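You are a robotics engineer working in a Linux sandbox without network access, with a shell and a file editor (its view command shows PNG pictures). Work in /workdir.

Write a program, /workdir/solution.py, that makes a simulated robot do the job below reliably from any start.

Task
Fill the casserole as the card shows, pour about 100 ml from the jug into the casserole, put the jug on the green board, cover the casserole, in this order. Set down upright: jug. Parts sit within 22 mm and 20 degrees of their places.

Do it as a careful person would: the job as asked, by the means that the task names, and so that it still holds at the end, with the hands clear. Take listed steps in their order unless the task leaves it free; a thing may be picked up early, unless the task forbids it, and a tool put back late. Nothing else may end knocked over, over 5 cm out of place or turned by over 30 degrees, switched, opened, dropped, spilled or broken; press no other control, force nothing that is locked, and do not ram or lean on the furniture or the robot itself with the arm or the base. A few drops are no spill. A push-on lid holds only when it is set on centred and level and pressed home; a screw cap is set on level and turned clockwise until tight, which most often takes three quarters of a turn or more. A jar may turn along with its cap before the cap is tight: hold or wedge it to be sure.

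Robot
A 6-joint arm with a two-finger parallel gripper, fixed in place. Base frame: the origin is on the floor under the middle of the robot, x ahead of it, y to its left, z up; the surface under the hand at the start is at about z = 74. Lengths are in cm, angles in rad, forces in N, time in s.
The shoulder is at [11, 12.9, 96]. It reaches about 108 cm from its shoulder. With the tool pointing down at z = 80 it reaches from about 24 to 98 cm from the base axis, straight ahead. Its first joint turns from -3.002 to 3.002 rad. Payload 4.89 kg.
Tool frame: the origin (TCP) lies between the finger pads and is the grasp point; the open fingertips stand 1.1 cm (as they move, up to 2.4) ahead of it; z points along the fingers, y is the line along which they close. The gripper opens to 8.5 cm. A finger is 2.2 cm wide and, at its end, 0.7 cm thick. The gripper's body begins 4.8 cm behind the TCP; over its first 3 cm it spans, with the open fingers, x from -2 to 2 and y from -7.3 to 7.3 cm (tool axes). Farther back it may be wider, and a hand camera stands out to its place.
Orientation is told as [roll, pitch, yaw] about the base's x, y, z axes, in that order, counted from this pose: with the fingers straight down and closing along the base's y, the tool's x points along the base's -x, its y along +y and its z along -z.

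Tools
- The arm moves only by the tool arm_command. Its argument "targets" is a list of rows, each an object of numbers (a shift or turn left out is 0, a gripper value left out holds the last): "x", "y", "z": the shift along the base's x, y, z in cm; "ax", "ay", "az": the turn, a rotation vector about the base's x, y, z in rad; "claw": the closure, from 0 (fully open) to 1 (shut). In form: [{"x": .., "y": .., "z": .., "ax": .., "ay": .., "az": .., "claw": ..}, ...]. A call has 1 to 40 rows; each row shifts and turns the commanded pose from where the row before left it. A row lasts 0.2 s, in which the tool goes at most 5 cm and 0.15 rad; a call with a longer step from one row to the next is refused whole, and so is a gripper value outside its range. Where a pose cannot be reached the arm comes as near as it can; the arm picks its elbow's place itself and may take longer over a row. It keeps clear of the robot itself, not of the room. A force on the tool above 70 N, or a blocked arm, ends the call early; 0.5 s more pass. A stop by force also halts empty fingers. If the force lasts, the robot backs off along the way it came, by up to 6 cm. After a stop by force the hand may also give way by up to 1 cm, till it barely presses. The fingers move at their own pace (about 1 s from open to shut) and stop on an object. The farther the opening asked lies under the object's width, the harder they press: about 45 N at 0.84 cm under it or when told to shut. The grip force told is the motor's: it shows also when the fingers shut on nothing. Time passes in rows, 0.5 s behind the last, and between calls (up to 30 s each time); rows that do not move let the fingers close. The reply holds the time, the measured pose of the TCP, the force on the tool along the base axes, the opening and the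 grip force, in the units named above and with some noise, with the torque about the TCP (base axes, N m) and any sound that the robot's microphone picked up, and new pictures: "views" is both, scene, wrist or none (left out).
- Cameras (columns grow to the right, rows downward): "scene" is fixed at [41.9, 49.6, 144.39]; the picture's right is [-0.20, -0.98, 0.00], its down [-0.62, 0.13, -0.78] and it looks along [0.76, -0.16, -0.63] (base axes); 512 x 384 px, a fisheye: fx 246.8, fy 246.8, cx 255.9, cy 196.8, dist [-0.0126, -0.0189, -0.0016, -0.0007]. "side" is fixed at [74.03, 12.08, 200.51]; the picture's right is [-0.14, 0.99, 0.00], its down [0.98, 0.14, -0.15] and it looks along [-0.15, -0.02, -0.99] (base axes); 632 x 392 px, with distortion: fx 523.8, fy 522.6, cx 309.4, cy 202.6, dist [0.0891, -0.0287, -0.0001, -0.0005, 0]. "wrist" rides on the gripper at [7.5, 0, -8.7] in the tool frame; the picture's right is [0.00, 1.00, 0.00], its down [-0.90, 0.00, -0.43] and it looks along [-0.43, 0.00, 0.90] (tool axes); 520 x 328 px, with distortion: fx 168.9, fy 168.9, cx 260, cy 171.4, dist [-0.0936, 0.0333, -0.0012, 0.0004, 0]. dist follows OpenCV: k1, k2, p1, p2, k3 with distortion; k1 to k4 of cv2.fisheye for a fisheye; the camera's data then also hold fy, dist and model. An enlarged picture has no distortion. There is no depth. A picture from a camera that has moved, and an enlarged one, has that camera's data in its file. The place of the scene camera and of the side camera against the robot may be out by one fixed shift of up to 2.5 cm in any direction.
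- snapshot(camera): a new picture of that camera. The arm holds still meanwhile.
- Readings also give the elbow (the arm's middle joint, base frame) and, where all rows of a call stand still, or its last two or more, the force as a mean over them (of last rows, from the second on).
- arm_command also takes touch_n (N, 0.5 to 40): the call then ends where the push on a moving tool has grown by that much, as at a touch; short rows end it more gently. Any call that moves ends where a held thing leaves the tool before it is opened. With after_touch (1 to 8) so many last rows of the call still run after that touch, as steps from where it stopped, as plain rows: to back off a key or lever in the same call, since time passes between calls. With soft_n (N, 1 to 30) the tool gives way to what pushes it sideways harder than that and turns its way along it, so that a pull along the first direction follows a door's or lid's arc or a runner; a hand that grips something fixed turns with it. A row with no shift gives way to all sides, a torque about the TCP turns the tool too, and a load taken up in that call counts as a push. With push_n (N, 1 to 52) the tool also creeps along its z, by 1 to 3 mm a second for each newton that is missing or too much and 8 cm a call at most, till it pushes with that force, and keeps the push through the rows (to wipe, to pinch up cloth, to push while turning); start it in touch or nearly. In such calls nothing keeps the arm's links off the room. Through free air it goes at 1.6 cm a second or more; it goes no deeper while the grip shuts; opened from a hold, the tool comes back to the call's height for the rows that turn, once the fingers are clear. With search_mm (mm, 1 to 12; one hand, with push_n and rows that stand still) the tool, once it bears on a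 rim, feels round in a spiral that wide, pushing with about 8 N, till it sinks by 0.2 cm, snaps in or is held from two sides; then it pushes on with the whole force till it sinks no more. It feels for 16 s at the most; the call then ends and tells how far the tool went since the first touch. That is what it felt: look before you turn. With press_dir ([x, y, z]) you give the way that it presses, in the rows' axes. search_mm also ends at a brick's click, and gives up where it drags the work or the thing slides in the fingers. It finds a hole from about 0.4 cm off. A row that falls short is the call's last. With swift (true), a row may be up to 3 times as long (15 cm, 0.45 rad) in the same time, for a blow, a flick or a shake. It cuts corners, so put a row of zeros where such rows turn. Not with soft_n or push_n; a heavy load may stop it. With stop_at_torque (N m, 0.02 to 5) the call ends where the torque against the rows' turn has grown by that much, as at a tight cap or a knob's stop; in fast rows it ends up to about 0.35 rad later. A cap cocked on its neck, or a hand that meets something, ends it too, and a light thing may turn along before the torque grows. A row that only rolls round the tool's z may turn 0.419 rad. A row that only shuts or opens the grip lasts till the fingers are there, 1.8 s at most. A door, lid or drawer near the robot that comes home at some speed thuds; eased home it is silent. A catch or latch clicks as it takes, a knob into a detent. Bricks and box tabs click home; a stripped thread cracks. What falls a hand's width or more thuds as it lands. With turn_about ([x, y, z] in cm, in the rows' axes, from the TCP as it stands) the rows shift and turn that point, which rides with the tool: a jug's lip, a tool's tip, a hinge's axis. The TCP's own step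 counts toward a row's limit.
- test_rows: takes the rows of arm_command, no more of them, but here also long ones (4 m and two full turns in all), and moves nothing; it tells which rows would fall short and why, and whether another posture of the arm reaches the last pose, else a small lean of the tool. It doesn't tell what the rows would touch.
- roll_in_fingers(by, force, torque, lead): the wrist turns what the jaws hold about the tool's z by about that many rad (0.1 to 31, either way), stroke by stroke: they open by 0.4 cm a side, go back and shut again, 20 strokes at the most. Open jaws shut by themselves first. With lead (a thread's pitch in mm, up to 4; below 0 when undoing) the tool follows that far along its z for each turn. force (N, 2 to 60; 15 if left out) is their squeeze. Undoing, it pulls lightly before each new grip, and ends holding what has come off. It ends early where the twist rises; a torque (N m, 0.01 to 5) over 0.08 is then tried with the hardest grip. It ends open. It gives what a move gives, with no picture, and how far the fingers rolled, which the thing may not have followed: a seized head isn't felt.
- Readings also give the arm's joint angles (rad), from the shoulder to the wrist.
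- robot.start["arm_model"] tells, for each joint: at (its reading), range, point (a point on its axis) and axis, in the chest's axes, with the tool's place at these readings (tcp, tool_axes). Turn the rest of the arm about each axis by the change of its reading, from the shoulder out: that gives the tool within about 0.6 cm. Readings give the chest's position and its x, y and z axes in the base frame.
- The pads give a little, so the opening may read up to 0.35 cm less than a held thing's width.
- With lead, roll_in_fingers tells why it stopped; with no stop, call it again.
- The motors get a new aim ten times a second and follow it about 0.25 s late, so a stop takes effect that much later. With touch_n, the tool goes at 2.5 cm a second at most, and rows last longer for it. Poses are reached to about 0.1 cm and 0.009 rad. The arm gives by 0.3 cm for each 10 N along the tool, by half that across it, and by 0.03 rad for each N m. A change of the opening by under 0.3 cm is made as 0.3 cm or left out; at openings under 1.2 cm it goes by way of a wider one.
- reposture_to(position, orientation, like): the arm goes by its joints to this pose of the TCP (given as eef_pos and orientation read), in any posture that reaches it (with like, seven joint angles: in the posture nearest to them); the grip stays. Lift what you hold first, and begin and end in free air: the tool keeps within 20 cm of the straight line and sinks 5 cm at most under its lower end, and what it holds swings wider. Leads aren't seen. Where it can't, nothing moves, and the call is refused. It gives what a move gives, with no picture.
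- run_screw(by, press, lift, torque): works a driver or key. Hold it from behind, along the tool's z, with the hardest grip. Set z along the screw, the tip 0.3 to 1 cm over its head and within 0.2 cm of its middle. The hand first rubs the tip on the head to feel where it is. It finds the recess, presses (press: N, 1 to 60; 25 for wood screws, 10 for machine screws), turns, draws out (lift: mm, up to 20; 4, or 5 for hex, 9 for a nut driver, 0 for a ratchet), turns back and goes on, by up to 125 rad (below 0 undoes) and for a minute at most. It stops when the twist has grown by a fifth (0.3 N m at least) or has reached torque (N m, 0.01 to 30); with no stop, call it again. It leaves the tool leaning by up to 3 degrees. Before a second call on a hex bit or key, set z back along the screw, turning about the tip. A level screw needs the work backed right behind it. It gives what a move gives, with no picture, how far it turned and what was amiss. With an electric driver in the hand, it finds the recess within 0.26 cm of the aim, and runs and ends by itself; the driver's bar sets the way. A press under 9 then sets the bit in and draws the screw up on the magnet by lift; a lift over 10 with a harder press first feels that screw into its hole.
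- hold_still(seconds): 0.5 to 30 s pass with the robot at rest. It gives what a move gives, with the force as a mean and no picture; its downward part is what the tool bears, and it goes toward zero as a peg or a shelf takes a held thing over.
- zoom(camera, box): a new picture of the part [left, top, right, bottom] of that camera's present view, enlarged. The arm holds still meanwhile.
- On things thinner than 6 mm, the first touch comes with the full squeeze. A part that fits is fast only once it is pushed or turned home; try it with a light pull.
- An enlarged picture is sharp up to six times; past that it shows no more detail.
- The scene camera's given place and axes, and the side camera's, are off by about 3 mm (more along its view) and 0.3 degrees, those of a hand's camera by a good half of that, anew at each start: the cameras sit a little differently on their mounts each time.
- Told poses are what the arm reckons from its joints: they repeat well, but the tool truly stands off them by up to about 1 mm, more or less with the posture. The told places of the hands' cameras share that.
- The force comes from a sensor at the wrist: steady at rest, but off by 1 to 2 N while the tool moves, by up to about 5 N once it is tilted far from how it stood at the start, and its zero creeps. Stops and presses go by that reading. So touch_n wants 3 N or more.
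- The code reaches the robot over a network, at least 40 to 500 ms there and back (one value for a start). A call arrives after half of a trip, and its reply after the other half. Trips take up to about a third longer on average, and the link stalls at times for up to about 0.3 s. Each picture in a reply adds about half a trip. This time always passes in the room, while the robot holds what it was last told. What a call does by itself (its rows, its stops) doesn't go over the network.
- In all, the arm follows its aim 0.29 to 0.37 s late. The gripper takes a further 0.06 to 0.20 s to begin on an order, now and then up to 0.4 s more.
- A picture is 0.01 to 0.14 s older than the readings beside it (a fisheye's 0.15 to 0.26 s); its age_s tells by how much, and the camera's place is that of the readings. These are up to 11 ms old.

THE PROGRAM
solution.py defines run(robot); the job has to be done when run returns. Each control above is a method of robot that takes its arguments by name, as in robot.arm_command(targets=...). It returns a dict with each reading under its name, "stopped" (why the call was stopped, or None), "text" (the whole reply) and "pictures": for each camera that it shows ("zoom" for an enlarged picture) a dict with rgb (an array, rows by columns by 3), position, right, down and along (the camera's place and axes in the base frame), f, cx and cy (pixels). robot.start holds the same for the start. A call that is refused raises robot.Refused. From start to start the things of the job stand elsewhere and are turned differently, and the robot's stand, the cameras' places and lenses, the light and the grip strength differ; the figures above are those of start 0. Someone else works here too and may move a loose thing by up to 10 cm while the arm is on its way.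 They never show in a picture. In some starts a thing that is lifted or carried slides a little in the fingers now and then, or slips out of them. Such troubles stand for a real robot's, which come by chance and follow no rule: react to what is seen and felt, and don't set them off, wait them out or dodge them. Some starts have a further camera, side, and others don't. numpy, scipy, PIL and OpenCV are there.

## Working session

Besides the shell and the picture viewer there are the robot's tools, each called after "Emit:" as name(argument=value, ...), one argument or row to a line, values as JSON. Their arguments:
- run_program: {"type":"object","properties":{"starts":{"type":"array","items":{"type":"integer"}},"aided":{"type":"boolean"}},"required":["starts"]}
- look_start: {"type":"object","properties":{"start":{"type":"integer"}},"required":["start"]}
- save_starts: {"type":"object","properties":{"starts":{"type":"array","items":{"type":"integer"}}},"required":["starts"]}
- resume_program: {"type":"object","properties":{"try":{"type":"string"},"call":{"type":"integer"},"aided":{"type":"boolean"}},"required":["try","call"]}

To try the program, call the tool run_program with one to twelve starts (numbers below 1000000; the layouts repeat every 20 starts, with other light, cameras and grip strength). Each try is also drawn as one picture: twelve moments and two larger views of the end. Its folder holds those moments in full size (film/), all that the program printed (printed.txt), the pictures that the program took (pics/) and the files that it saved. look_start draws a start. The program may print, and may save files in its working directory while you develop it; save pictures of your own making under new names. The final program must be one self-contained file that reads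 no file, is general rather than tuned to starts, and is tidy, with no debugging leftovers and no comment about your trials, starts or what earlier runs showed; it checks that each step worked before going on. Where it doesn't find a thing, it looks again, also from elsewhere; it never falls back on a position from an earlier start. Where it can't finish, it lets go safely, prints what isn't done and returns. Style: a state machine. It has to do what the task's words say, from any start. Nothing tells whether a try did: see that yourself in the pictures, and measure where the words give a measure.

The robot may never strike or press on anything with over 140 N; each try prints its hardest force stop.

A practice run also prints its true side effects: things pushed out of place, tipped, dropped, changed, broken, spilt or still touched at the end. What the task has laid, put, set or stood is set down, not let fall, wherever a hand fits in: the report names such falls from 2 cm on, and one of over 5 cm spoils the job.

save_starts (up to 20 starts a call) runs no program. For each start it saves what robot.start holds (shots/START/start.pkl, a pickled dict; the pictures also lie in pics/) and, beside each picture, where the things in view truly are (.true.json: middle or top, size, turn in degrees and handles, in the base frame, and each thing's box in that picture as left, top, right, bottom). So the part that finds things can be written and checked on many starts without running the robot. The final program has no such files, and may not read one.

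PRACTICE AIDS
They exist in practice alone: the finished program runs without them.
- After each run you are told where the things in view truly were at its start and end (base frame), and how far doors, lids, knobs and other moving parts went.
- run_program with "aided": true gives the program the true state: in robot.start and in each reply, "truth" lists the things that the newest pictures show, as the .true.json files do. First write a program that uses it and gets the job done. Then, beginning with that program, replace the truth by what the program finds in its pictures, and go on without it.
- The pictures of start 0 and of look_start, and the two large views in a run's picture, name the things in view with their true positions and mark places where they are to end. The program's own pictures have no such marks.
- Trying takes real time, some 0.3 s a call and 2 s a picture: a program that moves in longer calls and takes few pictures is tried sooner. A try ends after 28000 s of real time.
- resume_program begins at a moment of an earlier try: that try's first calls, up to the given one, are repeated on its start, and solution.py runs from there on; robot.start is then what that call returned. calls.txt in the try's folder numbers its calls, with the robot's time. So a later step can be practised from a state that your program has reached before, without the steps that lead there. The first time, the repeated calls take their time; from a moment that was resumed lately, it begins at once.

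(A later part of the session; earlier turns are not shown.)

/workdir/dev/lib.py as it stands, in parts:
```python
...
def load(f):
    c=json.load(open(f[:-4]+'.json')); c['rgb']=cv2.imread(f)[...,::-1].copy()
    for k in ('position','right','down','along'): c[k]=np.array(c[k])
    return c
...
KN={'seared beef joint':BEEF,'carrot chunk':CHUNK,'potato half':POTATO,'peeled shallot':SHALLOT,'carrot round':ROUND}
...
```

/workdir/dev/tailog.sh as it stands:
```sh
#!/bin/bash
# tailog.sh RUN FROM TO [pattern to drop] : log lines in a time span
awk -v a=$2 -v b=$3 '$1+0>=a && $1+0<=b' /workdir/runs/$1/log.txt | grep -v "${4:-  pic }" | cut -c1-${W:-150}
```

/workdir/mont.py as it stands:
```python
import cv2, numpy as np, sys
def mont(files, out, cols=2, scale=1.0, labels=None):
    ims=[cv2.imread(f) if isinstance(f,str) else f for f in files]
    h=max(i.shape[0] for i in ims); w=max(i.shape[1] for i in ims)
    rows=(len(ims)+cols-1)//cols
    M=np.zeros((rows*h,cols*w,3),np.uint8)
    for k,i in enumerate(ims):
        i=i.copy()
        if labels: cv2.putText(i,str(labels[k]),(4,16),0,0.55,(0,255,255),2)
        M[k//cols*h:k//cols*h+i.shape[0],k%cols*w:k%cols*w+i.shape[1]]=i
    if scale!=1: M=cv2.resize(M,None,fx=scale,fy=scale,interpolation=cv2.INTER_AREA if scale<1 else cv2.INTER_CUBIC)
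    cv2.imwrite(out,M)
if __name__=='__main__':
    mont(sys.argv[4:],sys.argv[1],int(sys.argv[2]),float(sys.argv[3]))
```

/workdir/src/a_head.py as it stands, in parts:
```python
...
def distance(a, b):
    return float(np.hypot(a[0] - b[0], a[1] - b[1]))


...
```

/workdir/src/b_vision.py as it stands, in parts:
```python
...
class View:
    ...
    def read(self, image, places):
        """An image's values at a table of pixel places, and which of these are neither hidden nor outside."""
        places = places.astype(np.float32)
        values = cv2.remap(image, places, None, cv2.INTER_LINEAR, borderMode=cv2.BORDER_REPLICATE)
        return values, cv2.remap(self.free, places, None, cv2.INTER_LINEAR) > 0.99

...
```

Emit:
run_program(
  starts=[20,21,22,25,27,28],
  aided=true,
)

```text
start 20: the program ran to its end; ended at 981 s after 511 calls; force stops 0; side effects: none; picture: runs/019_start20/film.png
truly, at the start (base frame, cm): casserole middle [69.1, 12.6, 78.3], turned -93.0 degrees; seared beef joint middle [66.6, -20.4, 76.7], turned 19.0 degrees; seared beef joint middle [79.1, -16.9, 76.7], turned 13.0 degrees; carrot chunk middle [70.8, -46.9, 76.2], turned 73.0 degrees; carrot chunk middle [76.9, -45.2, 76.2], turned 19.0 degrees; carrot chunk middle [83.1, -43.5, 76.2], turned 159.0 degrees; carrot chunk middle [89.2, -41.8, 76.2], turned 68.0 degrees; carrot chunk middle [69.1, -40.9, 76.2], turned 61.0 degrees; potato half middle [67.4, -34.8, 76.0], turned 107.0 degrees; potato half middle [73.5, -33.1, 76.0], turned -163.0 degrees; potato half middle [79.7, -31.4, 76.0], turned 131.0 degrees; potato half middle [85.9, -29.6, 76.0], turned 52.0 degrees; potato half middle [87.6, -35.7, 76.0], turned 122.0 degrees; peeled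 shallot middle [75.2, -39.1, 76.4], turned 22.0 degrees; peeled shallot middle [81.4, -37.4, 76.4], turned 103.0 degrees; carrot round middle [65.6, -28.3, 75.4], turned 129.0 degrees
truly, at the end (base frame, cm): casserole middle [69.1, 12.6, 78.3], turned -93.0 degrees; seared beef joint middle [65.8, 12.6, 76.4], turned 87.0 degrees; seared beef joint middle [72.4, 12.3, 76.4], turned 86.0 degrees; carrot chunk middle [69.6, 21.6, 75.9], turned 15.0 degrees; carrot chunk middle [64.8, 21.1, 75.9], turned 0.0 degrees; carrot chunk middle [77.0, 16.6, 75.9], turned -143.0 degrees; carrot chunk middle [74.0, 20.0, 75.9], turned -28.0 degrees; carrot chunk middle [61.7, 17.5, 75.9], turned 65.0 degrees; potato half middle [68.8, 3.7, 75.8], turned 86.0 degrees; potato half middle [64.3, 5.0, 75.8], turned 58.0 degrees; potato half middle [73.3, 4.7, 75.8], turned 116.0 degrees; potato half middle [76.6, 7.8, 75.8], turned -31.0 degrees; potato half middle [61.0, 8.5, 75.8], turned -156.0 degrees; peeled shallot middle [60.1, 13.1, 76.2], turned 44.0 degrees; peeled shallot middle [77.9, 12.2, 76.2], turned 126.0 degrees; carrot round middle [66.1, 15.1, 78.9], turned 139.0 degrees
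107 again: the arm did not get there (stopped in row 5: the held thing left the tool; the commanded pose is now the measured one)
drop carrot chunk [ 77. -45.  88.]
168 again: the arm did not get there (forced)
drop potato half [ 88. -36.  88.]
310 again: the arm did not get there (forced)
drop potato half [ 86. -27.  88.]
344 again: the arm did not get there (forced)
drop potato half [ 74. -33.  85.]
428 again: the arm did not get there (forced)
drop potato half [ 67. -35.  85.]
460 again: the arm did not get there (forced)
drop potato half [ 74. -10.  88.]
562 again: the arm did not get there (forced)
681 again: the fingers met something over the potato half
734 again: the fingers met something over the potato half

start 21: the program ran to its end; ended at 356 s after 171 calls; force stops 0; side effects: none; picture: runs/019_start21/film.png
truly, at the start (base frame, cm): casserole middle [62.4, 13.7, 78.3], turned -81.0 degrees; seared beef joint middle [41.8, -12.8, 76.7], turned -8.0 degrees; seared beef joint middle [54.5, -15.4, 76.7], turned -14.0 degrees; carrot chunk middle [33.4, -38.3, 76.2], turned 45.0 degrees; carrot chunk middle [39.7, -39.6, 76.2], turned -8.0 degrees; carrot chunk middle [45.9, -40.9, 76.2], turned 132.0 degrees; carrot chunk middle [52.2, -42.2, 76.2], turned 41.0 degrees; carrot chunk middle [34.6, -32.1, 76.2], turned 34.0 degrees; potato half middle [35.9, -26.0, 76.0], turned 80.0 degrees; potato half middle [42.2, -27.2, 76.0], turned 170.0 degrees; potato half middle [48.5, -28.5, 76.0], turned 104.0 degrees; potato half middle [54.7, -29.8, 76.0], turned 24.0 degrees; potato half middle [53.5, -36.0, 76.0], turned 95.0 degrees; peeled shallot middle [40.9, -33.4, 76.4], turned -5.0 degrees; peeled shallot middle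 [47.2, -34.7, 76.4], turned 76.0 degrees; carrot round middle [37.3, -19.4, 75.4], turned 102.0 degrees
truly, at the end (base frame, cm): casserole middle [62.7, 14.5, 78.3], turned -81.0 degrees; seared beef joint middle [55.9, -1.6, 76.7], turned 137.0 degrees; seared beef joint middle [65.9, 15.1, 76.4], turned -81.0 degrees; carrot chunk middle [33.4, -38.3, 76.2], turned 45.0 degrees; carrot chunk middle [39.7, -39.6, 76.2], turned -8.0 degrees; carrot chunk middle [45.9, -40.9, 76.2], turned 132.0 degrees; carrot chunk middle [52.2, -42.2, 76.2], turned 41.0 degrees; carrot chunk middle [34.6, -32.1, 76.2], turned 34.0 degrees; potato half middle [35.9, -26.0, 76.0], turned 80.0 degrees; potato half middle [42.2, -27.2, 76.0], turned 170.0 degrees; potato half middle [48.5, -28.5, 76.0], turned 104.0 degrees; potato half middle [54.7, -29.8, 76.0], turned 24.0 degrees; potato half middle [53.5, -36.0, 76.0], turned 95.0 degrees; peeled shallot middle [40.9, -33.4, 76.4], turned -5.0 degrees; peeled shallot middle [47.2, -34.7, 76.4], turned 76.0 degrees; carrot round middle [37.3, -19.4, 75.4], turned 102.0 degrees
drop beef joint [ 55. -15.  88.]
48 again: the arm did not get there (forced)
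drop beef joint [45. -8. 88.]
96 again: the arm did not get there (forced)
drop beef joint [51.  1. 88.]
122 again: the arm did not get there (forced)
140 again: the arm did not get there (None)
159 again: the fingers met something over the beef joint
177 again: the fingers met something over the beef joint
195 again: the fingers met something over the beef joint
214 again: the fingers met something over the beef joint
232 again: the fingers met something over the beef joint
251 again: the fingers met something over the beef joint
269 again: the fingers met something over the beef joint
287 again: the fingers met something over the beef joint
305 again: the fingers met something over the beef joint
324 again: the fingers met something over the beef joint
342 again: the fingers met something over the beef joint
Stopped: could not take the beef joint for place 2. Not done: filling the casserole, pouring the wine, putting the jug on the board, covering the casserole.

start 22: the program ran to its end; ended at 878 s after 496 calls; force stops 0; side effects: none; picture: runs/019_start22/film.png
truly, at the start (base frame, cm): casserole middle [66.0, -45.1, 78.3], turned -134.0 degrees; seared beef joint middle [23.8, -88.5, 76.7], turned 110.0 degrees; seared beef joint middle [20.1, -76.0, 76.7], turned 104.0 degrees; carrot chunk middle [50.3, -83.9, 76.2], turned 163.0 degrees; carrot chunk middle [48.5, -77.7, 76.2], turned 110.0 degrees; carrot chunk middle [46.7, -71.6, 76.2], turned -110.0 degrees; carrot chunk middle [44.9, -65.5, 76.2], turned 159.0 degrees; carrot chunk middle [44.3, -85.7, 76.2], turned 152.0 degrees; potato half middle [38.2, -87.4, 76.0], turned -162.0 degrees; potato half middle [36.4, -81.3, 76.0], turned -72.0 degrees; potato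 half middle [34.6, -75.2, 76.0], turned -138.0 degrees; potato half middle [32.8, -69.0, 76.0], turned 142.0 degrees; potato half middle [38.8, -67.2, 76.0], turned -147.0 degrees; peeled shallot middle [42.4, -79.5, 76.4], turned 113.0 degrees; peeled shallot middle [40.6, -73.4, 76.4], turned -166.0 degrees; carrot round middle [31.8, -89.3, 75.4], turned -140.0 degrees
truly, at the end (base frame, cm): casserole middle [66.0, -45.1, 78.3], turned -134.0 degrees; seared beef joint middle [68.6, -47.4, 76.4], turned 47.0 degrees; seared beef joint middle [63.7, -42.9, 76.4], turned 46.0 degrees; carrot chunk middle [72.2, -38.9, 75.9], turned -90.0 degrees; carrot chunk middle [74.5, -47.3, 75.9], turned 144.0 degrees; carrot chunk middle [74.5, -42.8, 75.9], turned -103.0 degrees; carrot chunk middle [68.3, -36.5, 75.9], turned 108.0 degrees; carrot chunk middle [63.6, -36.4, 75.9], turned 28.0 degrees; potato half middle [57.3, -43.0, 75.8], turned 162.0 degrees; potato half middle [68.4, -53.8, 75.8], turned -73.0 degrees; potato half middle [59.9, -51.6, 75.8], turned -134.0 degrees; potato half middle [57.3, -47.8, 75.8], turned -165.0 degrees; potato half middle [64.1, -53.7, 75.8], turned -103.0 degrees; peeled shallot middle [72.2, -51.3, 76.2], turned 134.0 degrees; peeled shallot middle [59.5, -38.9, 76.2], turned -133.0 degrees; carrot round middle [66.6, -48.9, 78.9], turned -115.0 degrees
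drop beef joint [ 40. -74.  88.]
50 again: the arm did not get there (forced)
drop carrot chunk [ 59. -66.  88.]
180 again: the arm did not get there (forced)
drop carrot chunk [ 45. -66.  83.]
257 again: the arm did not get there (forced)
drop potato half [ 38. -87.  88.]
433 again: the arm did not get there (forced)
drop potato half [ 40. -66.  88.]
466 again: the arm did not get there (forced)
drop potato half [ 41. -64.  88.]
588 again: the arm did not get there (forced)
640 again: the arm did not get there (stopped in row 3: the held thing left the tool; the commanded pose is now the measured one)
652 again: what was held has left the fingers

start 25: the program ran to its end; ended at 557 s after 310 calls; force stops 0; side effects: none; picture: runs/019_start25/film.png
truly, at the start (base frame, cm): casserole middle [67.1, 8.9, 78.3], turned -93.0 degrees; seared beef joint middle [90.8, -41.6, 76.7], turned -162.0 degrees; seared beef joint middle [78.2, -45.0, 76.7], turned -167.0 degrees; carrot chunk middle [86.9, -15.0, 76.2], turned -108.0 degrees; carrot chunk middle [80.7, -16.7, 76.2], turned -161.0 degrees; carrot chunk middle [74.5, -18.4, 76.2], turned -22.0 degrees; carrot chunk middle [68.3, -20.0, 76.2], turned -112.0 degrees; carrot chunk middle [88.5, -21.1, 76.2], turned -120.0 degrees; potato half middle [90.1, -27.2, 76.0], turned -74.0 degrees; potato half middle [84.0, -28.9, 76.0], turned 17.0 degrees; potato half middle [77.8, -30.5, 76.0], turned -49.0 degrees; potato half middle [71.6, -32.2, 76.0], turned -129.0 degrees; potato half middle [70.0, -26.1, 76.0], turned -58.0 degrees; peeled shallot middle [82.3, -22.8, 76.4], turned -158.0 degrees; peeled shallot middle [76.1, -24.4, 76.4], turned -78.0 degrees; carrot round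 middle [91.9, -33.7, 75.4], turned -52.0 degrees
truly, at the end (base frame, cm): casserole middle [67.1, 8.9, 78.3], turned -93.0 degrees; seared beef joint middle [63.9, 8.9, 76.4], turned -92.0 degrees; seared beef joint middle [70.4, 8.8, 76.4], turned -91.0 degrees; carrot chunk middle [71.9, 16.3, 75.9], turned -37.0 degrees; carrot chunk middle [67.6, 17.8, 75.9], turned -61.0 degrees; carrot chunk middle [63.0, 16.9, 75.9], turned -70.0 degrees; carrot chunk middle [59.6, 13.7, 75.9], turned -128.0 degrees; carrot chunk middle [75.1, 12.9, 75.9], turned -78.0 degrees; potato half middle [74.7, 4.3, 75.8], turned -29.0 degrees; potato half middle [71.3, 1.2, 75.8], turned -61.0 degrees; potato half middle [64.4, -5.1, 82.7], turned 138.0 degrees; potato half middle [70.7, -6.3, 75.2], turned -104.0 degrees; potato half middle [66.7, 0.1, 75.8], turned -92.0 degrees; peeled shallot middle [82.3, -22.8, 76.4], turned -158.0 degrees; peeled shallot middle [76.1, -24.4, 76.4], turned -78.0 degrees; carrot round middle [91.9, -33.7, 75.4], turned -52.0 degrees
drop carrot chunk [ 87. -15.  83.]
125 again: the arm did not get there (forced)
drop potato half [ 72. -15.  88.]
301 again: the arm did not get there (forced)
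drop potato half [ 70. -20.  88.]
333 again: the arm did not get there (forced)
drop potato half [76. -8. 88.]
375 again: the arm did not get there (forced)
drop potato half [66. -5. 88.]
431 again: the arm did not get there (forced)
Stopped: could not find the potato half for place 11. Not done: filling the casserole, pouring the wine, putting the jug on the board, covering the casserole.

start 27: the program ran to its end; ended at 746 s after 403 calls; force stops 0; side effects: none; picture: runs/019_start27/film.png
truly, at the start (base frame, cm): casserole middle [69.7, 15.0, 78.3], turned -88.0 degrees; seared beef joint middle [52.6, -20.9, 76.7], turned 25.0 degrees; seared beef joint middle [64.7, -16.0, 76.7], turned 20.0 degrees; carrot chunk middle [59.8, -46.8, 76.2], turned 79.0 degrees; carrot chunk middle [65.7, -44.4, 76.2], turned 26.0 degrees; carrot chunk middle [71.6, -42.0, 76.2], turned 165.0 degrees; carrot chunk middle [77.6, -39.6, 76.2], turned 75.0 degrees; carrot chunk middle [57.4, -40.9, 76.2], turned 67.0 degrees; potato half middle [55.0, -35.1, 76.0], turned 113.0 degrees; potato half middle [61.0, -32.7, 76.0], turned -156.0 degrees; potato half middle [66.9, -30.3, 76.0], turned 138.0 degrees; potato half middle [72.8, -27.9, 76.0], turned 58.0 degrees; potato half middle [75.2, -33.7, 76.0], turned 129.0 degrees; peeled shallot middle [63.3, -38.5, 76.4], turned 29.0 degrees; peeled shallot middle [69.3, -36.1, 76.4], turned 109.0 degrees; carrot round middle [52.5, -28.9, 75.4], turned 135.0 degrees
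truly, at the end (base frame, cm): casserole middle [69.7, 15.0, 78.3], turned -88.0 degrees; seared beef joint middle [66.5, 14.8, 76.4], turned 91.0 degrees; seared beef joint middle [73.0, 14.5, 77.0], turned 92.0 degrees; carrot chunk middle [61.7, 19.3, 75.9], turned 72.0 degrees; carrot chunk middle [69.5, 24.1, 75.9], turned -31.0 degrees; carrot chunk middle [73.9, 22.7, 75.9], turned -101.0 degrees; carrot chunk middle [77.2, 19.7, 75.9], turned 135.0 degrees; carrot chunk middle [65.0, 22.7, 75.9], turned 47.0 degrees; potato half middle [70.3, 6.2, 75.8], turned 91.0 degrees; potato half middle [65.6, 6.9, 75.8], turned -118.0 degrees; potato half middle [62.1, 10.2, 75.8], turned -148.0 degrees; potato half middle [74.5, 7.6, 75.8], turned -52.0 degrees; potato half middle [77.7, 10.7, 75.8], turned 151.0 degrees; peeled shallot middle [60.7, 14.7, 76.2], turned 64.0 degrees; peeled shallot middle [78.4, 15.3, 76.2], turned 141.0 degrees; carrot round middle [66.4, 17.2, 78.9], turned 163.0 degrees
drop beef joint [69. -0. 88.]
54 again: the arm did not get there (forced)
drop carrot chunk [ 66. -44.  88.]
187 again: the arm did not get there (forced)
drop carrot chunk [ 62. -12.  88.]
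249 again: the arm did not get there (forced)
drop potato half [ 68. -22.  88.]
381 again: the arm did not get there (forced)
drop potato half [ 69. -10.  88.]
413 again: the arm did not get there (forced)
drop potato half [ 66. -11.  88.]
446 again: the arm did not get there (forced)

start 28: the program ran to its end; ended at 1064 s after 574 calls; force stops 0; side effects: none; picture: runs/019_start28/film.png
truly, at the start (base frame, cm): casserole middle [62.4, -50.6, 78.3], turned -137.0 degrees; seared beef joint middle [21.1, -53.9, 76.7], turned -15.0 degrees; seared beef joint middle [33.5, -57.9, 76.7], turned -20.0 degrees; carrot chunk middle [10.0, -78.4, 76.2], turned 39.0 degrees; carrot chunk middle [16.0, -80.4, 76.2], turned -14.0 degrees; carrot chunk middle [22.1, -82.3, 76.2], turned 125.0 degrees; carrot chunk middle [28.2, -84.3, 76.2], turned 35.0 degrees; carrot chunk middle [11.9, -72.4, 76.2], turned 28.0 degrees; potato half middle [13.8, -66.4, 76.0], turned 73.0 degrees; potato half middle [19.9, -68.4, 76.0], turned 164.0 degrees; potato half middle [26.0, -70.3, 76.0], turned 98.0 degrees; potato half middle [32.1, -72.3, 76.0], turned 18.0 degrees; potato half middle [30.2, -78.3, 76.0], turned 89.0 degrees; peeled shallot middle [18.0, -74.4, 76.4], turned -11.0 degrees; peeled shallot middle [24.1, -76.3, 76.4], turned 69.0 degrees; carrot round middle [15.9, -60.0, 75.4], turned 96.0 degrees
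truly, at the end (base frame, cm): casserole middle [62.4, -50.6, 78.3], turned -137.0 degrees; seared beef joint middle [60.0, -48.2, 76.4], turned 42.0 degrees; seared beef joint middle [64.5, -53.1, 76.4], turned 44.0 degrees; carrot chunk middle [64.9, -42.0, 75.9], turned 21.0 degrees; carrot chunk middle [68.8, -44.5, 75.9], turned -69.0 degrees; carrot chunk middle [70.9, -48.7, 75.9], turned -142.0 degrees; carrot chunk middle [70.7, -53.3, 75.9], turned 93.0 degrees; carrot chunk middle [60.2, -41.9, 75.9], turned 33.0 degrees; potato half middle [59.9, -59.1, 75.8], turned 73.0 degrees; potato half middle [55.8, -56.8, 75.8], turned -137.0 degrees; potato half middle [53.5, -52.6, 75.8], turned -169.0 degrees; potato half middle [22.0, -54.9, 76.0], turned 12.0 degrees; potato half middle [64.4, -59.2, 75.8], turned 101.0 degrees; peeled shallot middle [18.0, -74.4, 76.4], turned -11.0 degrees; peeled shallot middle [24.1, -76.3, 76.4], turned 69.0 degrees; carrot round middle [15.9, -60.0, 75.4], turned 96.0 degrees
drop beef joint [ 40. -57.  88.]
61 again: the arm did not get there (forced)
drop carrot chunk [ 10. -79.  83.]
212 again: the arm did not get there (forced)
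drop carrot chunk [ 10. -79.  86.]
244 again: the arm did not get there (forced)
300 again: the fingers closed on no carrot chunk
drop potato half [ 30. -69.  88.]
380 again: the arm did not get there (forced)
Stopped: could not take the potato half for place 12. Not done: filling the casserole, pouring the wine, putting the jug on the board, covering the casserole.
```

```bash
cd /workdir && python dev/an.py 019 | grep -v forced | cut -c1-170
```

```text
== 019_start20 end t  980.5 
   tilted: pic 27 t173 carrot chunk [80.5, -52.2, 75.4] tilt 180 yaw 28.0
   tilted: pic 39 t268 carrot chunk [64.8, 21.1, 75.9] tilt 180 yaw 0.0
   tilted: pic 49 t349 potato half [93.1, -39.4, 75.7] tilt 23 yaw 112.0
   tilted: pic 77 t567 potato half [67.9, -13.5, 75.3] tilt 157 yaw -41.0
   tilted: pic 81 t614 potato half [94.2, -39.1, 75.7] tilt 19 yaw 107.0
    106.9 ! the arm did not get there (stopped in row 5: the held thin | take_piece  [ 83.19 -43.49  88.04] y-29 p-0 r0 w2.55/2.52 0.0N [ 0.  -1.   0
    681.1 ! the fingers met something over the potato half | take_piece  [ 93.88 -39.15  77.57] y-67 p11 r11 w5.03/5.04 0.5N [-0.4 -0.6  
    734.3 ! the fingers met something over the potato half | take_piece  [ 93.76 -39.12  77.56] y-64 p12 r11 w5.03/5.04 0.0N [-0.9  0.   
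   worst piece: off 0.6 cm, turn 3, tilt 180
== 019_start21 end t  356.0 
   tilted: pic 21 t128 seared beef joint [55.9, -1.6, 76.7] tilt 113 yaw 137.0
    140.0 ! the arm did not get there (None) | take_piece  [56.36 -1.29 83.75] y-43 p6 r8 w6.38/5.90 17.3N [ 4.5 12.9 35.9]
    159.1 ! the fingers met something over the beef joint | take_piece  [55.87 -1.88 82.12] y-44 p6 r6 w5.89/5.90 0.2N [-2.4 -4.6  1. ] 
    176.7 ! the fingers met something over the beef joint | take_piece  [56.17 -1.84 81.95] y-44 p0 r0 w6.88/6.80 0.1N [-1.8 -3.5  1.3] 
    195.1 ! the fingers met something over the beef joint | take_piece  [56.04 -1.7  82.08] y-44 p6 r6 w5.89/5.90 0.1N [ 0.3 -1.4 -1.1] 
    213.5 ! the fingers met something over the beef joint | take_piece  [55.99 -1.69 80.27] y-43 p6 r5 w5.93/5.90 0.1N [-0.6 -0.4  1. ] 
    232.4 ! the fingers met something over the beef joint | take_piece  [56.03 -1.69 80.16] y-43 p6 r6 w5.93/5.90 0.1N [ 0.  -0.1  1.4] 
    250.7 ! the fingers met something over the beef joint | take_piece  [55.96 -1.63 80.17] y-43 p6 r6 w5.93/5.90 0.0N [-0.3 -0.1  1.6] 
    268.7 ! the fingers met something over the beef joint | take_piece  [55.99 -1.58 80.17] y-43 p6 r6 w5.93/5.90 0.0N [-1.9  0.2  3.6] 
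    286.8 ! the fingers met something over the beef joint | take_piece  [55.94 -1.71 80.06] y-43 p6 r6 w5.93/5.90 0.0N [-0.8 -0.1  0.7] 
    305.1 ! the fingers met something over the beef joint | take_piece  [55.95 -1.61 80.13] y-44 p6 r5 w5.93/5.90 0.1N [ 0.6 -0.5  0.8] 
    323.6 ! the fingers met something over the beef joint | take_piece  [56.01 -1.67 80.09] y-43 p6 r5 w5.93/5.90 0.1N [ 0.7 -0.3  0.4] 
    341.6 ! the fingers met something over the beef joint | take_piece  [55.97 -1.68 80.05] y-43 p6 r6 w5.89/5.90 0.1N [ 0.2 -0.6  1.2] 
    347.5 GIVEUP could not take the beef joint for place 2 | take_piece  [ 43.14 -25.   106.92] y-34 p-3 r-0 w8.47/8.51 0.2N [ 0.6 -0.5  
   worst piece: off 59.9 cm, turn 79, tilt 113
== 019_start22 end t  877.8 
   tilted: pic 11 t55 peeled shallot [59.9, -76.3, 75.6] tilt 86 yaw -158.0
   tilted: pic 36 t185 carrot chunk [58.0, -67.5, 75.4] tilt 92 yaw 25.0
   tilted: pic 54 t322 carrot chunk [47.6, -76.1, 76.2] tilt 92 yaw 24.0
   tilted: pic 69 t439 potato half [33.1, -78.1, 76.2] tilt 103 yaw -152.0
   tilted: pic 74 t470 potato half [16.2, -65.3, 75.4] tilt 103 yaw 145.0
   tilted: pic 99 t659 potato half [44.8, -69.0, 76.2] tilt 103 yaw 32.0
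    640.4 ! the arm did not get there (stopped in row 3: the held thin | take_piece  [ 32.9  -77.76  83.41] y-146 p-0 r0 w2.47/2.39 2.7N [ 0.4 -0.7  
    652.2 ! what was held has left the fingers | set_aside  [ 45.06 -69.28  77.62] y34 p0 r0 w2.47/2.39 1.6N [ 0.5 -0.7  0.9
   worst piece: off 0.3 cm, turn 4, tilt 0
== 019_start25 end t  556.7 
   tilted: pic 65 t436 potato half [64.4, -5.1, 82.7] tilt 119 yaw 138.0
    553.8 GIVEUP could not find the potato half for place 11 | search_piece  [ 57.73  31.06 115.19] y31 p-0 r-0 w8.52/8.52 0.1N [-0.4 -0.7  0
   worst piece: off 45.7 cm, turn 51, tilt 119
== 019_start27 end t  745.6 
   tilted: pic 11 t60 seared beef joint [77.1, -15.3, 76.5] tilt 90 yaw 19.0
   tilted: pic 15 t93 seared beef joint [73.0, 14.6, 77.0] tilt 90 yaw 92.0
   tilted: pic 52 t385 potato half [68.5, -25.1, 76.0] tilt 180 yaw 83.0
   tilted: pic 57 t418 potato half [67.4, -12.2, 76.2] tilt 103 yaw 82.0
   tilted: pic 62 t452 potato half [76.4, -9.8, 75.4] tilt 126 yaw -145.0
   tilted: pic 75 t549 potato half [58.5, -32.3, 76.2] tilt 126 yaw -116.0
   tilted: pic 94 t692 seared beef joint [73.0, 14.5, 77.0] tilt 90 yaw 92.0
   worst piece: off 0.6 cm, turn 6, tilt 90
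== 019_start28 end t 1064.2 
    299.6 ! the fingers closed on no carrot chunk | take_piece  [ 11.75 -72.52  77.76] y-85 p-0 r0 w1.60/1.56 0.0N [-0.6 -0.5 -0
   1059.1 GIVEUP could not take the potato half for place 12 | take_piece  [ 39.86 -50.17  89.35] y-74 p-0 r0 w8.53/8.53 0.1N [-0.5 -0.4 -0
   worst piece: off 48.9 cm, turn 2, tilt 0
```

```bash
cd /workdir && W=200 dev/tailog.sh 019_start28 575 720 "  pic \|  # \|decide" | cut -c1-260 | head -70
```

```text
 578.1      find_board -> [ 23.35 -68.19] z74.92 y72 q0.95
 578.1      find_pieces -> [carrot round[ 33.99 -65.99] z74.92 y0 q0.97, carrot round[ 15.7  -60.14] z74.92 y0 q0.96, potato half[ 22.08 -54.76] z74.92 y15 q0.96, shallot[ 17.83 -74.5 ] z74.92 y0 q0.8
 578.1 STATE examine_piece
 588.0      fit_tumbled -> potato half[ 22.07 -54.75] z74.92 y-166 q0.95 T24
 588.0 STATE choose_piece
 588.0      plan_detour -> [0.24, potato half[ 22.07 -54.75] z74.92 y-166 q0.95 T24, [ 21.83 -54.81  77.62] y14 p9 r0, 5.64, [ 32.7  -58.06  77.67] y14 p-14 r0, 0.00]
 588.0 STATE take_piece
 604.5 STATE set_aside
 614.8 STATE count_pieces
 618.4      find_board -> [ 23.33 -68.19] z74.92 y72 q0.95
 618.4      find_pieces -> [carrot round[ 15.73 -60.09] z74.92 y0 q0.98, carrot round[ 34.03 -65.99] z74.92 y0 q0.97, potato half[ 32.38 -58.31] z74.92 y14 q0.95, shallot[ 17.82 -74.47] z74.92 y0 q0.8
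 618.4 STATE examine_piece
 628.3      fit_tumbled -> potato half[ 32.38 -58.33] z74.92 y-163 q0.95 T24
 628.3 STATE choose_piece
 628.3      plan_detour -> [0.22, potato half[ 32.38 -58.33] z74.92 y-163 q0.95 T24, [ 32.15 -58.4   77.62] y17 p9 r0, 5.64, [ 22.28 -54.67  77.67] y17 p-14 r0, 0.00]
 628.3 STATE take_piece
 643.8 STATE set_aside
 654.3 STATE count_pieces
 658.1      find_board -> [ 23.4  -68.15] z74.92 y72 q0.95
 658.1      find_pieces -> [carrot round[ 34.04 -65.95] z74.92 y0 q0.97, carrot round[ 15.75 -60.1 ] z74.92 y0 q0.97, potato half[ 22.12 -54.87] z74.92 y13 q0.96, shallot[ 17.83 -74.48] z74.92 y0 q0.8
 658.1 STATE examine_piece
 668.2      fit_tumbled -> potato half[ 22.1  -54.96] z74.92 y-159 q0.95 T23
 668.2 STATE choose_piece
 668.2      plan_detour -> [0.23, potato half[ 22.1  -54.96] z74.92 y-159 q0.95 T23, [ 21.76 -55.09  77.67] y-159 p-14 r0, 5.64, [ 22.24 -54.66  77.62] y-159 p9 r0, -0.00]
 668.2 STATE take_piece
 684.6 STATE set_aside
 695.1 STATE count_pieces
 698.4      find_board -> [ 23.36 -68.23] z74.92 y72 q0.94
 698.4      find_pieces -> [carrot round[ 15.76 -60.15] z74.92 y0 q0.97, carrot round[ 34.16 -66.03] z74.92 y0 q0.97, potato half[ 22.04 -54.95] z74.92 y22 q0.96, shallot[ 17.85 -74.51] z74.92 y0 q0.8
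 698.4 STATE examine_piece
 708.1      fit_tumbled -> potato half[ 21.99 -54.96] z74.92 y-161 q0.96 T25
 708.1 STATE choose_piece
 708.1      plan_detour -> [0.23, potato half[ 21.99 -54.96] z74.92 y-161 q0.96 T25, [ 21.63 -55.09  77.67] y-161 p-15 r0, 5.64, [ 22.2  -54.74  77.62] y-161 p10 r0, -0.00]
 708.1 STATE take_piece
```

```bash
cd /workdir && cat > dev/t22.py <<'E'
exec(open('/workdir/dev/lib.py').read())
import re
from multiprocessing import Pool
def groups(pattern):
    G=[]
    for p in sorted(glob.glob('/workdir/runs/'+pattern)):
        run=p.split('/')[-1]
        try: d=pickle.load(open(p+'/data.pkl','rb'))
        except Exception: continue
        L=d['log']; idx=[i for i,e in enumerate(L) if e['by']=='examine_piece']
        res=[l for l in open(p+'/log.txt') if 'fit_tumbled' in l]
        for k in range(len(idx)//3):
            ii=idx[3*k:3*k+3]; es=[L[i] for i in ii]
            # centre of the zoom boxes
            A=[];b=[]
            for e in es:
                c=e['pic']; h,w=c['rgb'].shape[:2]; r=np.array(c['along'])+np.array(c['right'])*(w/2-c['cx'])/c['f']+np.array(c['down'])*(h/2-c['cy'])/c['f']; r/=np.linalg.norm(r)
                M=np.eye(3)-np.outer(r,r); A.append(M); b.append(M@c['position'])
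            ctr=np.linalg.solve(sum(A),sum(b))
            T=[t for t in es[1]['truth'] or [] if t['name'] in KN]
            t=min(T,key=lambda t:distance(t['centre'],ctr)) if T else None
            if t and distance(t['centre'],ctr)>2.5: t=None
            G.append(dict(run=run,idx=ii,es=es,ctr=ctr,t=t,res=res[k].split('->')[1].strip() if k<len(res) else '',room=d['room'],table=d['table']))
    return G
if __name__=='__main__':
    G=groups('01[6-9]*')
    for g in G:
        t=g['t']; print(g['run'],g['idx'][0],g['res'],'|',t and (t['name'],t['centre'],t['tilt'],t['yaw']))
E
python dev/t22.py | cut -c1-170
```

```text
016_start11 25 carrot chunk[ 62.68 -11.48] z74.84 y-87 q0.79 | ('carrot chunk', [62.6, -11.6, 76.2], 0, -130.0)
016_start11 30 carrot chunk[ 56.04 -24.11] z74.84 y-89 q0.77 | ('carrot chunk', [56.0, -24.2, 76.2], 0, 134.0)
016_start12 28 carrot chunk[ 31.25 -72.43] z74.85 y15 q0.85 | ('carrot chunk', [31.2, -72.3, 76.2], 0, 13.0)
016_start13 34 potato half[ 45.19 -27.51] z74.84 y158 q0.98 | ('potato half', [45.2, -27.5, 76.0], 0, -24.0)
017_start15 31 carrot chunk[ 47.53 -65.41] z74.85 y-94 q0.87 | ('carrot chunk', [47.5, -65.4, 76.2], 0, 105.0)
017_start15 34 carrot round[ 34.52 -52.69] z74.85 y89 q0.87 | None
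017_start19 49 shallot[ 77.01 -32.12] z74.83 y-173 q0.99 T116 | ('peeled shallot', [76.9, -32.1, 76.2], 113, 70.0)
017_start3 25 carrot chunk[ 63.62 -31.08] z74.86 y62 q0.84 T89 | ('carrot chunk', [63.5, -31.1, 76.2], 92, -31.0)
017_start4 19 carrot chunk[ 28.54 -85.66] z74.86 y-2 q0.87 | ('carrot chunk', [28.5, -85.7, 76.2], 0, 94.0)
017_start4 61 shallot[ 48.71 -75.83] z74.06 y-53 q1.00 T85 | ('peeled shallot', [48.8, -76.0, 75.5], 86, -159.0)
017_start5 22 None | None
017_start5 26 carrot chunk[ 78.96 -43.95] z74.81 y-79 q0.78 | ('carrot chunk', [79.0, -44.0, 76.2], 0, -107.0)
018_start19 31 carrot chunk[ 68.39 -43.67] z74.83 y86 q0.82 | ('carrot chunk', [68.5, -43.6, 76.2], 0, 101.0)
018_start3 19 carrot chunk[ 65.67 -31.26] z74.84 y96 q0.86 | ('carrot chunk', [65.6, -31.2, 76.2], 0, 150.0)
018_start3 39 potato half[ 69.03 -13.57] z74.84 y-9 q0.96 | ('potato half', [68.9, -13.6, 76.0], 0, 171.0)
018_start4 35 carrot round[ 15.89 -70.89] z74.89 y139 q0.92 | ('carrot round', [15.9, -70.9, 75.4], 0, 154.0)
018_start4 38 carrot round[ 30.53 -58.44] z74.89 y90 q0.90 | None
018_start4 49 carrot round[ 30.53 -58.43] z74.89 y-45 q0.90 | None
018_start4 52 carrot round[ 15.91 -70.88] z74.89 y-176 q0.93 | ('carrot round', [15.9, -70.9, 75.4], 0, 154.0)
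018_start4 55 carrot chunk[ 21.99 -92.87] z74.09 y-87 q0.61 T86 | ('carrot chunk', [21.9, -92.9, 75.4], 92, -177.0)
018_start4 59 carrot chunk[ 14.47 -62.42] z74.89 y1 q0.86 | ('carrot chunk', [14.4, -62.4, 76.2], 0, 172.0)
019_start20 20 carrot chunk[ 83.25 -43.3 ] z74.85 y19 q0.82 | ('carrot chunk', [83.2, -43.3, 76.2], 0, 160.0)
019_start20 28 carrot chunk[ 80.51 -52.12] z74.05 y-91 q0.59 | ('carrot chunk', [80.5, -52.2, 75.4], 180, 28.0)
019_start20 45 potato half[ 87.75 -35.69] z74.85 y-64 q0.96 | ('potato half', [87.7, -35.8, 76.0], 0, 115.0)
019_start20 50 potato half[ 92.99 -39.33] z74.05 y14 q0.99 T23 | ('potato half', [93.1, -39.4, 75.7], 23, 112.0)
019_start20 61 potato half[ 73.6  -32.94] z74.85 y26 q0.93 T21 | ('potato half', [73.5, -33.0, 76.0], 0, -165.0)
019_start20 66 potato half[ 67.58 -34.75] z74.85 y105 q0.97 | ('potato half', [67.5, -34.8, 76.0], 0, 106.0)
019_start20 73 potato half[ 78.66 -17.6 ] z74.85 y-160 q0.94 | ('potato half', [78.6, -17.7, 76.0], 0, -161.0)
019_start20 78 potato half[ 68.11 -13.3 ] z74.05 y-142 q1.00 T157 | ('potato half', [67.9, -13.5, 75.3], 157, -41.0)
019_start20 82 potato half[ 67.72 -18.93] z74.85 y113 q0.95 | ('potato half', [67.7, -19.0, 76.0], 0, -64.0)
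019_start20 85 carrot round[ 67.04 -26.18] z74.85 y81 q0.91 | ('carrot round', [67.0, -26.3, 75.4], 0, 125.0)
019_start20 88 potato half[ 94.09 -39.02] z74.05 y-71 q1.00 | ('potato half', [94.2, -39.1, 75.7], 19, 107.0)
019_start20 91 carrot round[ 85.8  -22.17] z74.85 y90 q0.92 | None
019_start20 94 shallot[ 76.02 -37.57] z74.85 y-89 q1.00 | ('peeled shallot', [76.0, -37.6, 76.4], 0, 19.0)
019_start20 97 shallot[ 82.27 -36.22] z74.85 y1 q0.99 | ('peeled shallot', [82.2, -36.3, 76.4], 0, 99.0)
019_start20 102 potato half[ 94.1  -39.02] z74.05 y108 q1.00 | ('potato half', [94.2, -39.1, 75.7], 19, 107.0)
019_start20 110 potato half[ 94.1  -39.01] z74.05 y-73 q1.00 | ('potato half', [94.2, -39.1, 75.7], 19, 107.0)
019_start20 115 potato half[ 70.6  -39.83] z74.85 y-91 q0.96 T23 | ('potato half', [70.5, -39.8, 76.0], 0, 110.0)
019_start20 119 potato half[ 69.95 -18.84] z74.85 y102 q0.95 | ('potato half', [69.9, -18.9, 76.0], 0, 101.0)
019_start22 12 potato half[ 27.31 -76.38] z74.75 y-112 q0.94 | ('potato half', [27.2, -76.3, 76.0], 0, -112.0)
019_start22 15 carrot chunk[ 54.52 -67.46] z73.95 y7 q0.90 | ('carrot chunk', [54.4, -67.4, 75.4], 0, -143.0)
019_start22 18 carrot chunk[ 49.44 -78.74] z74.75 y94 q0.84 | ('carrot chunk', [49.3, -78.7, 76.2], 0, 97.0)
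019_start22 21 shallot[ 60.16 -76.49] z73.95 y116 q0.90 T86 | ('peeled shallot', [59.9, -76.3, 75.6], 86, -158.0)
019_start22 37 carrot chunk[ 58.05 -67.59] z73.95 y-69 q0.88 T86 | ('carrot chunk', [58.0, -67.5, 75.4], 92, 25.0)
019_start22 48 carrot chunk[ 44.97 -65.26] z74.75 y4 q0.84 | ('carrot chunk', [44.9, -65.2, 76.2], 0, 153.0)
019_start22 55 carrot chunk[ 47.63 -76.12] z74.75 y-70 q0.86 T87 | ('carrot chunk', [47.6, -76.1, 76.2], 92, 24.0)
019_start22 59 carrot chunk[ 20.57 -76.19] z74.75 y177 q0.83 | ('carrot chunk', [20.5, -76.1, 76.2], 0, 23.0)
019_start22 70 potato half[ 32.94 -77.75] z74.75 y-57 q0.95 T101 | ('potato half', [33.1, -78.1, 76.2], 103, -152.0)
019_start22 75 potato half[ 44.03 -66.35] z74.75 y-144 q0.94 | ('potato half', [43.9, -66.3, 76.0], 0, -143.0)
019_start22 78 potato half[ 16.57 -64.99] z73.95 y-129 q0.96 T102 | ('potato half', [16.2, -65.3, 75.4], 103, 145.0)
019_start22 88 potato half[ 36.06 -68.26] z74.75 y130 q0.96 | ('potato half', [36.0, -68.2, 76.0], 0, 129.0)
019_start22 93 potato half[ 39.35 -77.22] z74.75 y158 q0.92 | ('potato half', [39.2, -77.2, 76.0], 0, 156.0)
019_start22 100 potato half[ 45.12 -69.48] z74.75 y121 q0.92 T104 | ('potato half', [44.8, -69.0, 76.2], 103, 32.0)
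019_start22 104 potato half[ 33.15 -72.66] z74.75 y-80 q0.96 | ('potato half', [33.0, -72.6, 76.0], 0, 101.0)
019_start22 114 shallot[ 35.85 -67.77] z74.75 y14 q0.98 | ('peeled shallot', [35.8, -67.7, 76.4], 0, -155.0)
019_start25 22 carrot chunk[ 86.86 -15.62] z74.85 y-86 q0.81 | ('carrot chunk', [86.7, -15.6, 76.2], 0, -105.0)
019_start25 45 potato half[ 68.35 -10.17] z74.05 y103 q0.78 | ('potato half', [68.3, -10.1, 75.2], 0, -76.0)
019_start25 50 potato half[ 79.61 -10.43] z74.05 y81 q0.99 | ('potato half', [79.5, -10.4, 75.2], 0, -100.0)
019_start25 53 potato half[ 69.44 -29.33] z74.85 y-26 q0.99 | ('potato half', [69.4, -29.3, 76.0], 0, -28.0)
019_start25 58 None | ('potato half', [70.7, -6.3, 75.2], 0, -104.0)
019_start25 69 None | ('potato half', [70.7, -6.3, 75.2], 0, -104.0)
019_start25 77 None | None
019_start25 84 None | ('potato half', [70.7, -6.3, 75.2], 0, -104.0)
019_start25 91 None | None
019_start27 28 carrot chunk[ 65.31 -44.63] z74.89 y74 q0.81 | ('carrot chunk', [65.2, -44.7, 76.2], 0, 21.0)
019_start27 36 carrot chunk[ 62.16 -15.91] z74.89 y-74 q0.82 | ('carrot chunk', [62.1, -16.0, 76.2], 0, 84.0)
019_start27 53 potato half[ 68.62 -25.09] z75.39 y84 q0.94 | ('potato half', [68.5, -25.1, 76.0], 180, 83.0)
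019_start27 58 potato half[ 66.94 -12.06] z74.89 y-14 q0.98 T103 | ('potato half', [67.4, -12.2, 76.2], 103, 82.0)
019_start27 63 potato half[ 54.32 -21.66] z74.89 y53 q0.93 | ('potato half', [54.2, -21.7, 76.0], 0, -127.0)
019_start27 66 potato half[ 76.68 -10.1 ] z74.09 y118 q0.99 T128 | ('potato half', [76.4, -9.8, 75.4], 126, -145.0)
019_start27 76 potato half[ 58.98 -32.46] z74.89 y143 q0.98 T125 | ('potato half', [58.5, -32.3, 76.2], 126, -116.0)
019_start27 80 potato half[ 54.44 -20.96] z74.89 y42 q0.94 | ('potato half', [54.4, -21.0, 76.0], 0, -142.0)
019_start28 35 carrot chunk[  9.78 -78.47] z74.92 y175 q0.83 | ('carrot chunk', [9.8, -78.4, 76.2], 0, 36.0)
019_start28 40 carrot chunk[  9.76 -78.51] z74.92 y93 q0.82 | ('carrot chunk', [9.8, -78.4, 76.2], 0, 40.0)
019_start28 48 carrot chunk[ 12.35 -78.02] z74.92 y177 q0.83 | ('carrot chunk', [12.4, -77.9, 76.2], 0, 24.0)
019_start28 59 potato half[ 29.7  -69.33] z74.92 y85 q0.88 | ('potato half', [29.7, -69.2, 76.0], 0, 86.0)
019_start28 70 potato half[ 21.88 -54.87] z74.92 y-156 q0.95 T25 | ('potato half', [22.0, -54.7, 76.0], 0, 18.0)
019_start28 77 potato half[ 21.93 -54.92] z74.92 y-162 q0.95 T23 | ('potato half', [22.0, -54.8, 76.0], 0, 14.0)
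019_start28 81 potato half[ 22.07 -54.75] z74.92 y-166 q0.95 T24 | ('potato half', [22.2, -54.6, 76.0], 0, 14.0)
019_start28 85 potato half[ 32.38 -58.33] z74.92 y-163 q0.95 T24 | ('potato half', [32.5, -58.2, 76.0], 0, 16.0)
019_start28 89 potato half[ 22.1  -54.96] z74.92 y-159 q0.95 T23 | ('potato half', [22.2, -54.8, 76.0], 0, 17.0)
019_start28 93 potato half[ 21.99 -54.96] z74.92 y-161 q0.96 T25 | ('potato half', [22.1, -54.8, 76.0], 0, 19.0)
019_start28 97 potato half[ 22.02 -54.95] z74.92 y-153 q0.96 T24 | ('potato half', [22.1, -54.8, 76.0], 0, 20.0)
019_start28 101 potato half[ 22.02 -54.67] z74.92 y-153 q0.95 T24 | ('potato half', [22.1, -54.5, 76.0], 0, 18.0)
019_start28 105 potato half[ 21.99 -54.69] z74.92 y-160 q0.96 T25 | ('potato half', [22.1, -54.5, 76.0], 0, 17.0)
019_start28 109 potato half[ 21.22 -54.83] z74.92 y-160 q0.95 T25 | ('potato half', [21.3, -54.7, 76.0], 0, 17.0)
019_start28 113 potato half[ 21.86 -54.94] z74.92 y-152 q0.96 T24 | ('potato half', [21.9, -54.8, 76.0], 0, 22.0)
019_start28 117 potato half[ 21.97 -54.75] z74.92 y-152 q0.95 T24 | ('potato half', [22.1, -54.6, 76.0], 0, 20.0)
019_start28 121 potato half[ 22.03 -54.77] z74.92 y-157 q0.96 T24 | ('potato half', [22.1, -54.6, 76.0], 0, 18.0)
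019_start28 125 potato half[ 21.75 -54.69] z74.92 y-160 q0.95 T23 | ('potato half', [21.8, -54.6, 76.0], 0, 14.0)
019_start28 129 potato half[ 21.88 -55.06] z74.92 y-165 q0.95 T24 | ('potato half', [22.0, -54.9, 76.0], 0, 12.0)
```

```bash
cd /workdir && cat > /tmp/v.py <<'E'
exec(open('/workdir/dev/t22.py').read().split("if __name__")[0])
ims=[];lab=[]
for run,i in (('019_start27',53),('019_start28',70),('019_start20',78),('019_start27',63)):
    d=pickle.load(open(f'/workdir/runs/{run}/data.pkl','rb'))['log']
    for k in range(3):
        im=d[i+k]['pic']['rgb'][...,::-1]; h,w=im.shape[:2]; ims.append(cv2.resize(im[h//2-h//3:h//2+h//3,w//2-h//3:w//2+h//3],(300,300))); lab.append(run[4:]+' %d'%(i+k))
mont(ims,'/workdir/v/a.png',3,1,labels=lab)
E
python /tmp/v.py
```

```text
(no output)
```

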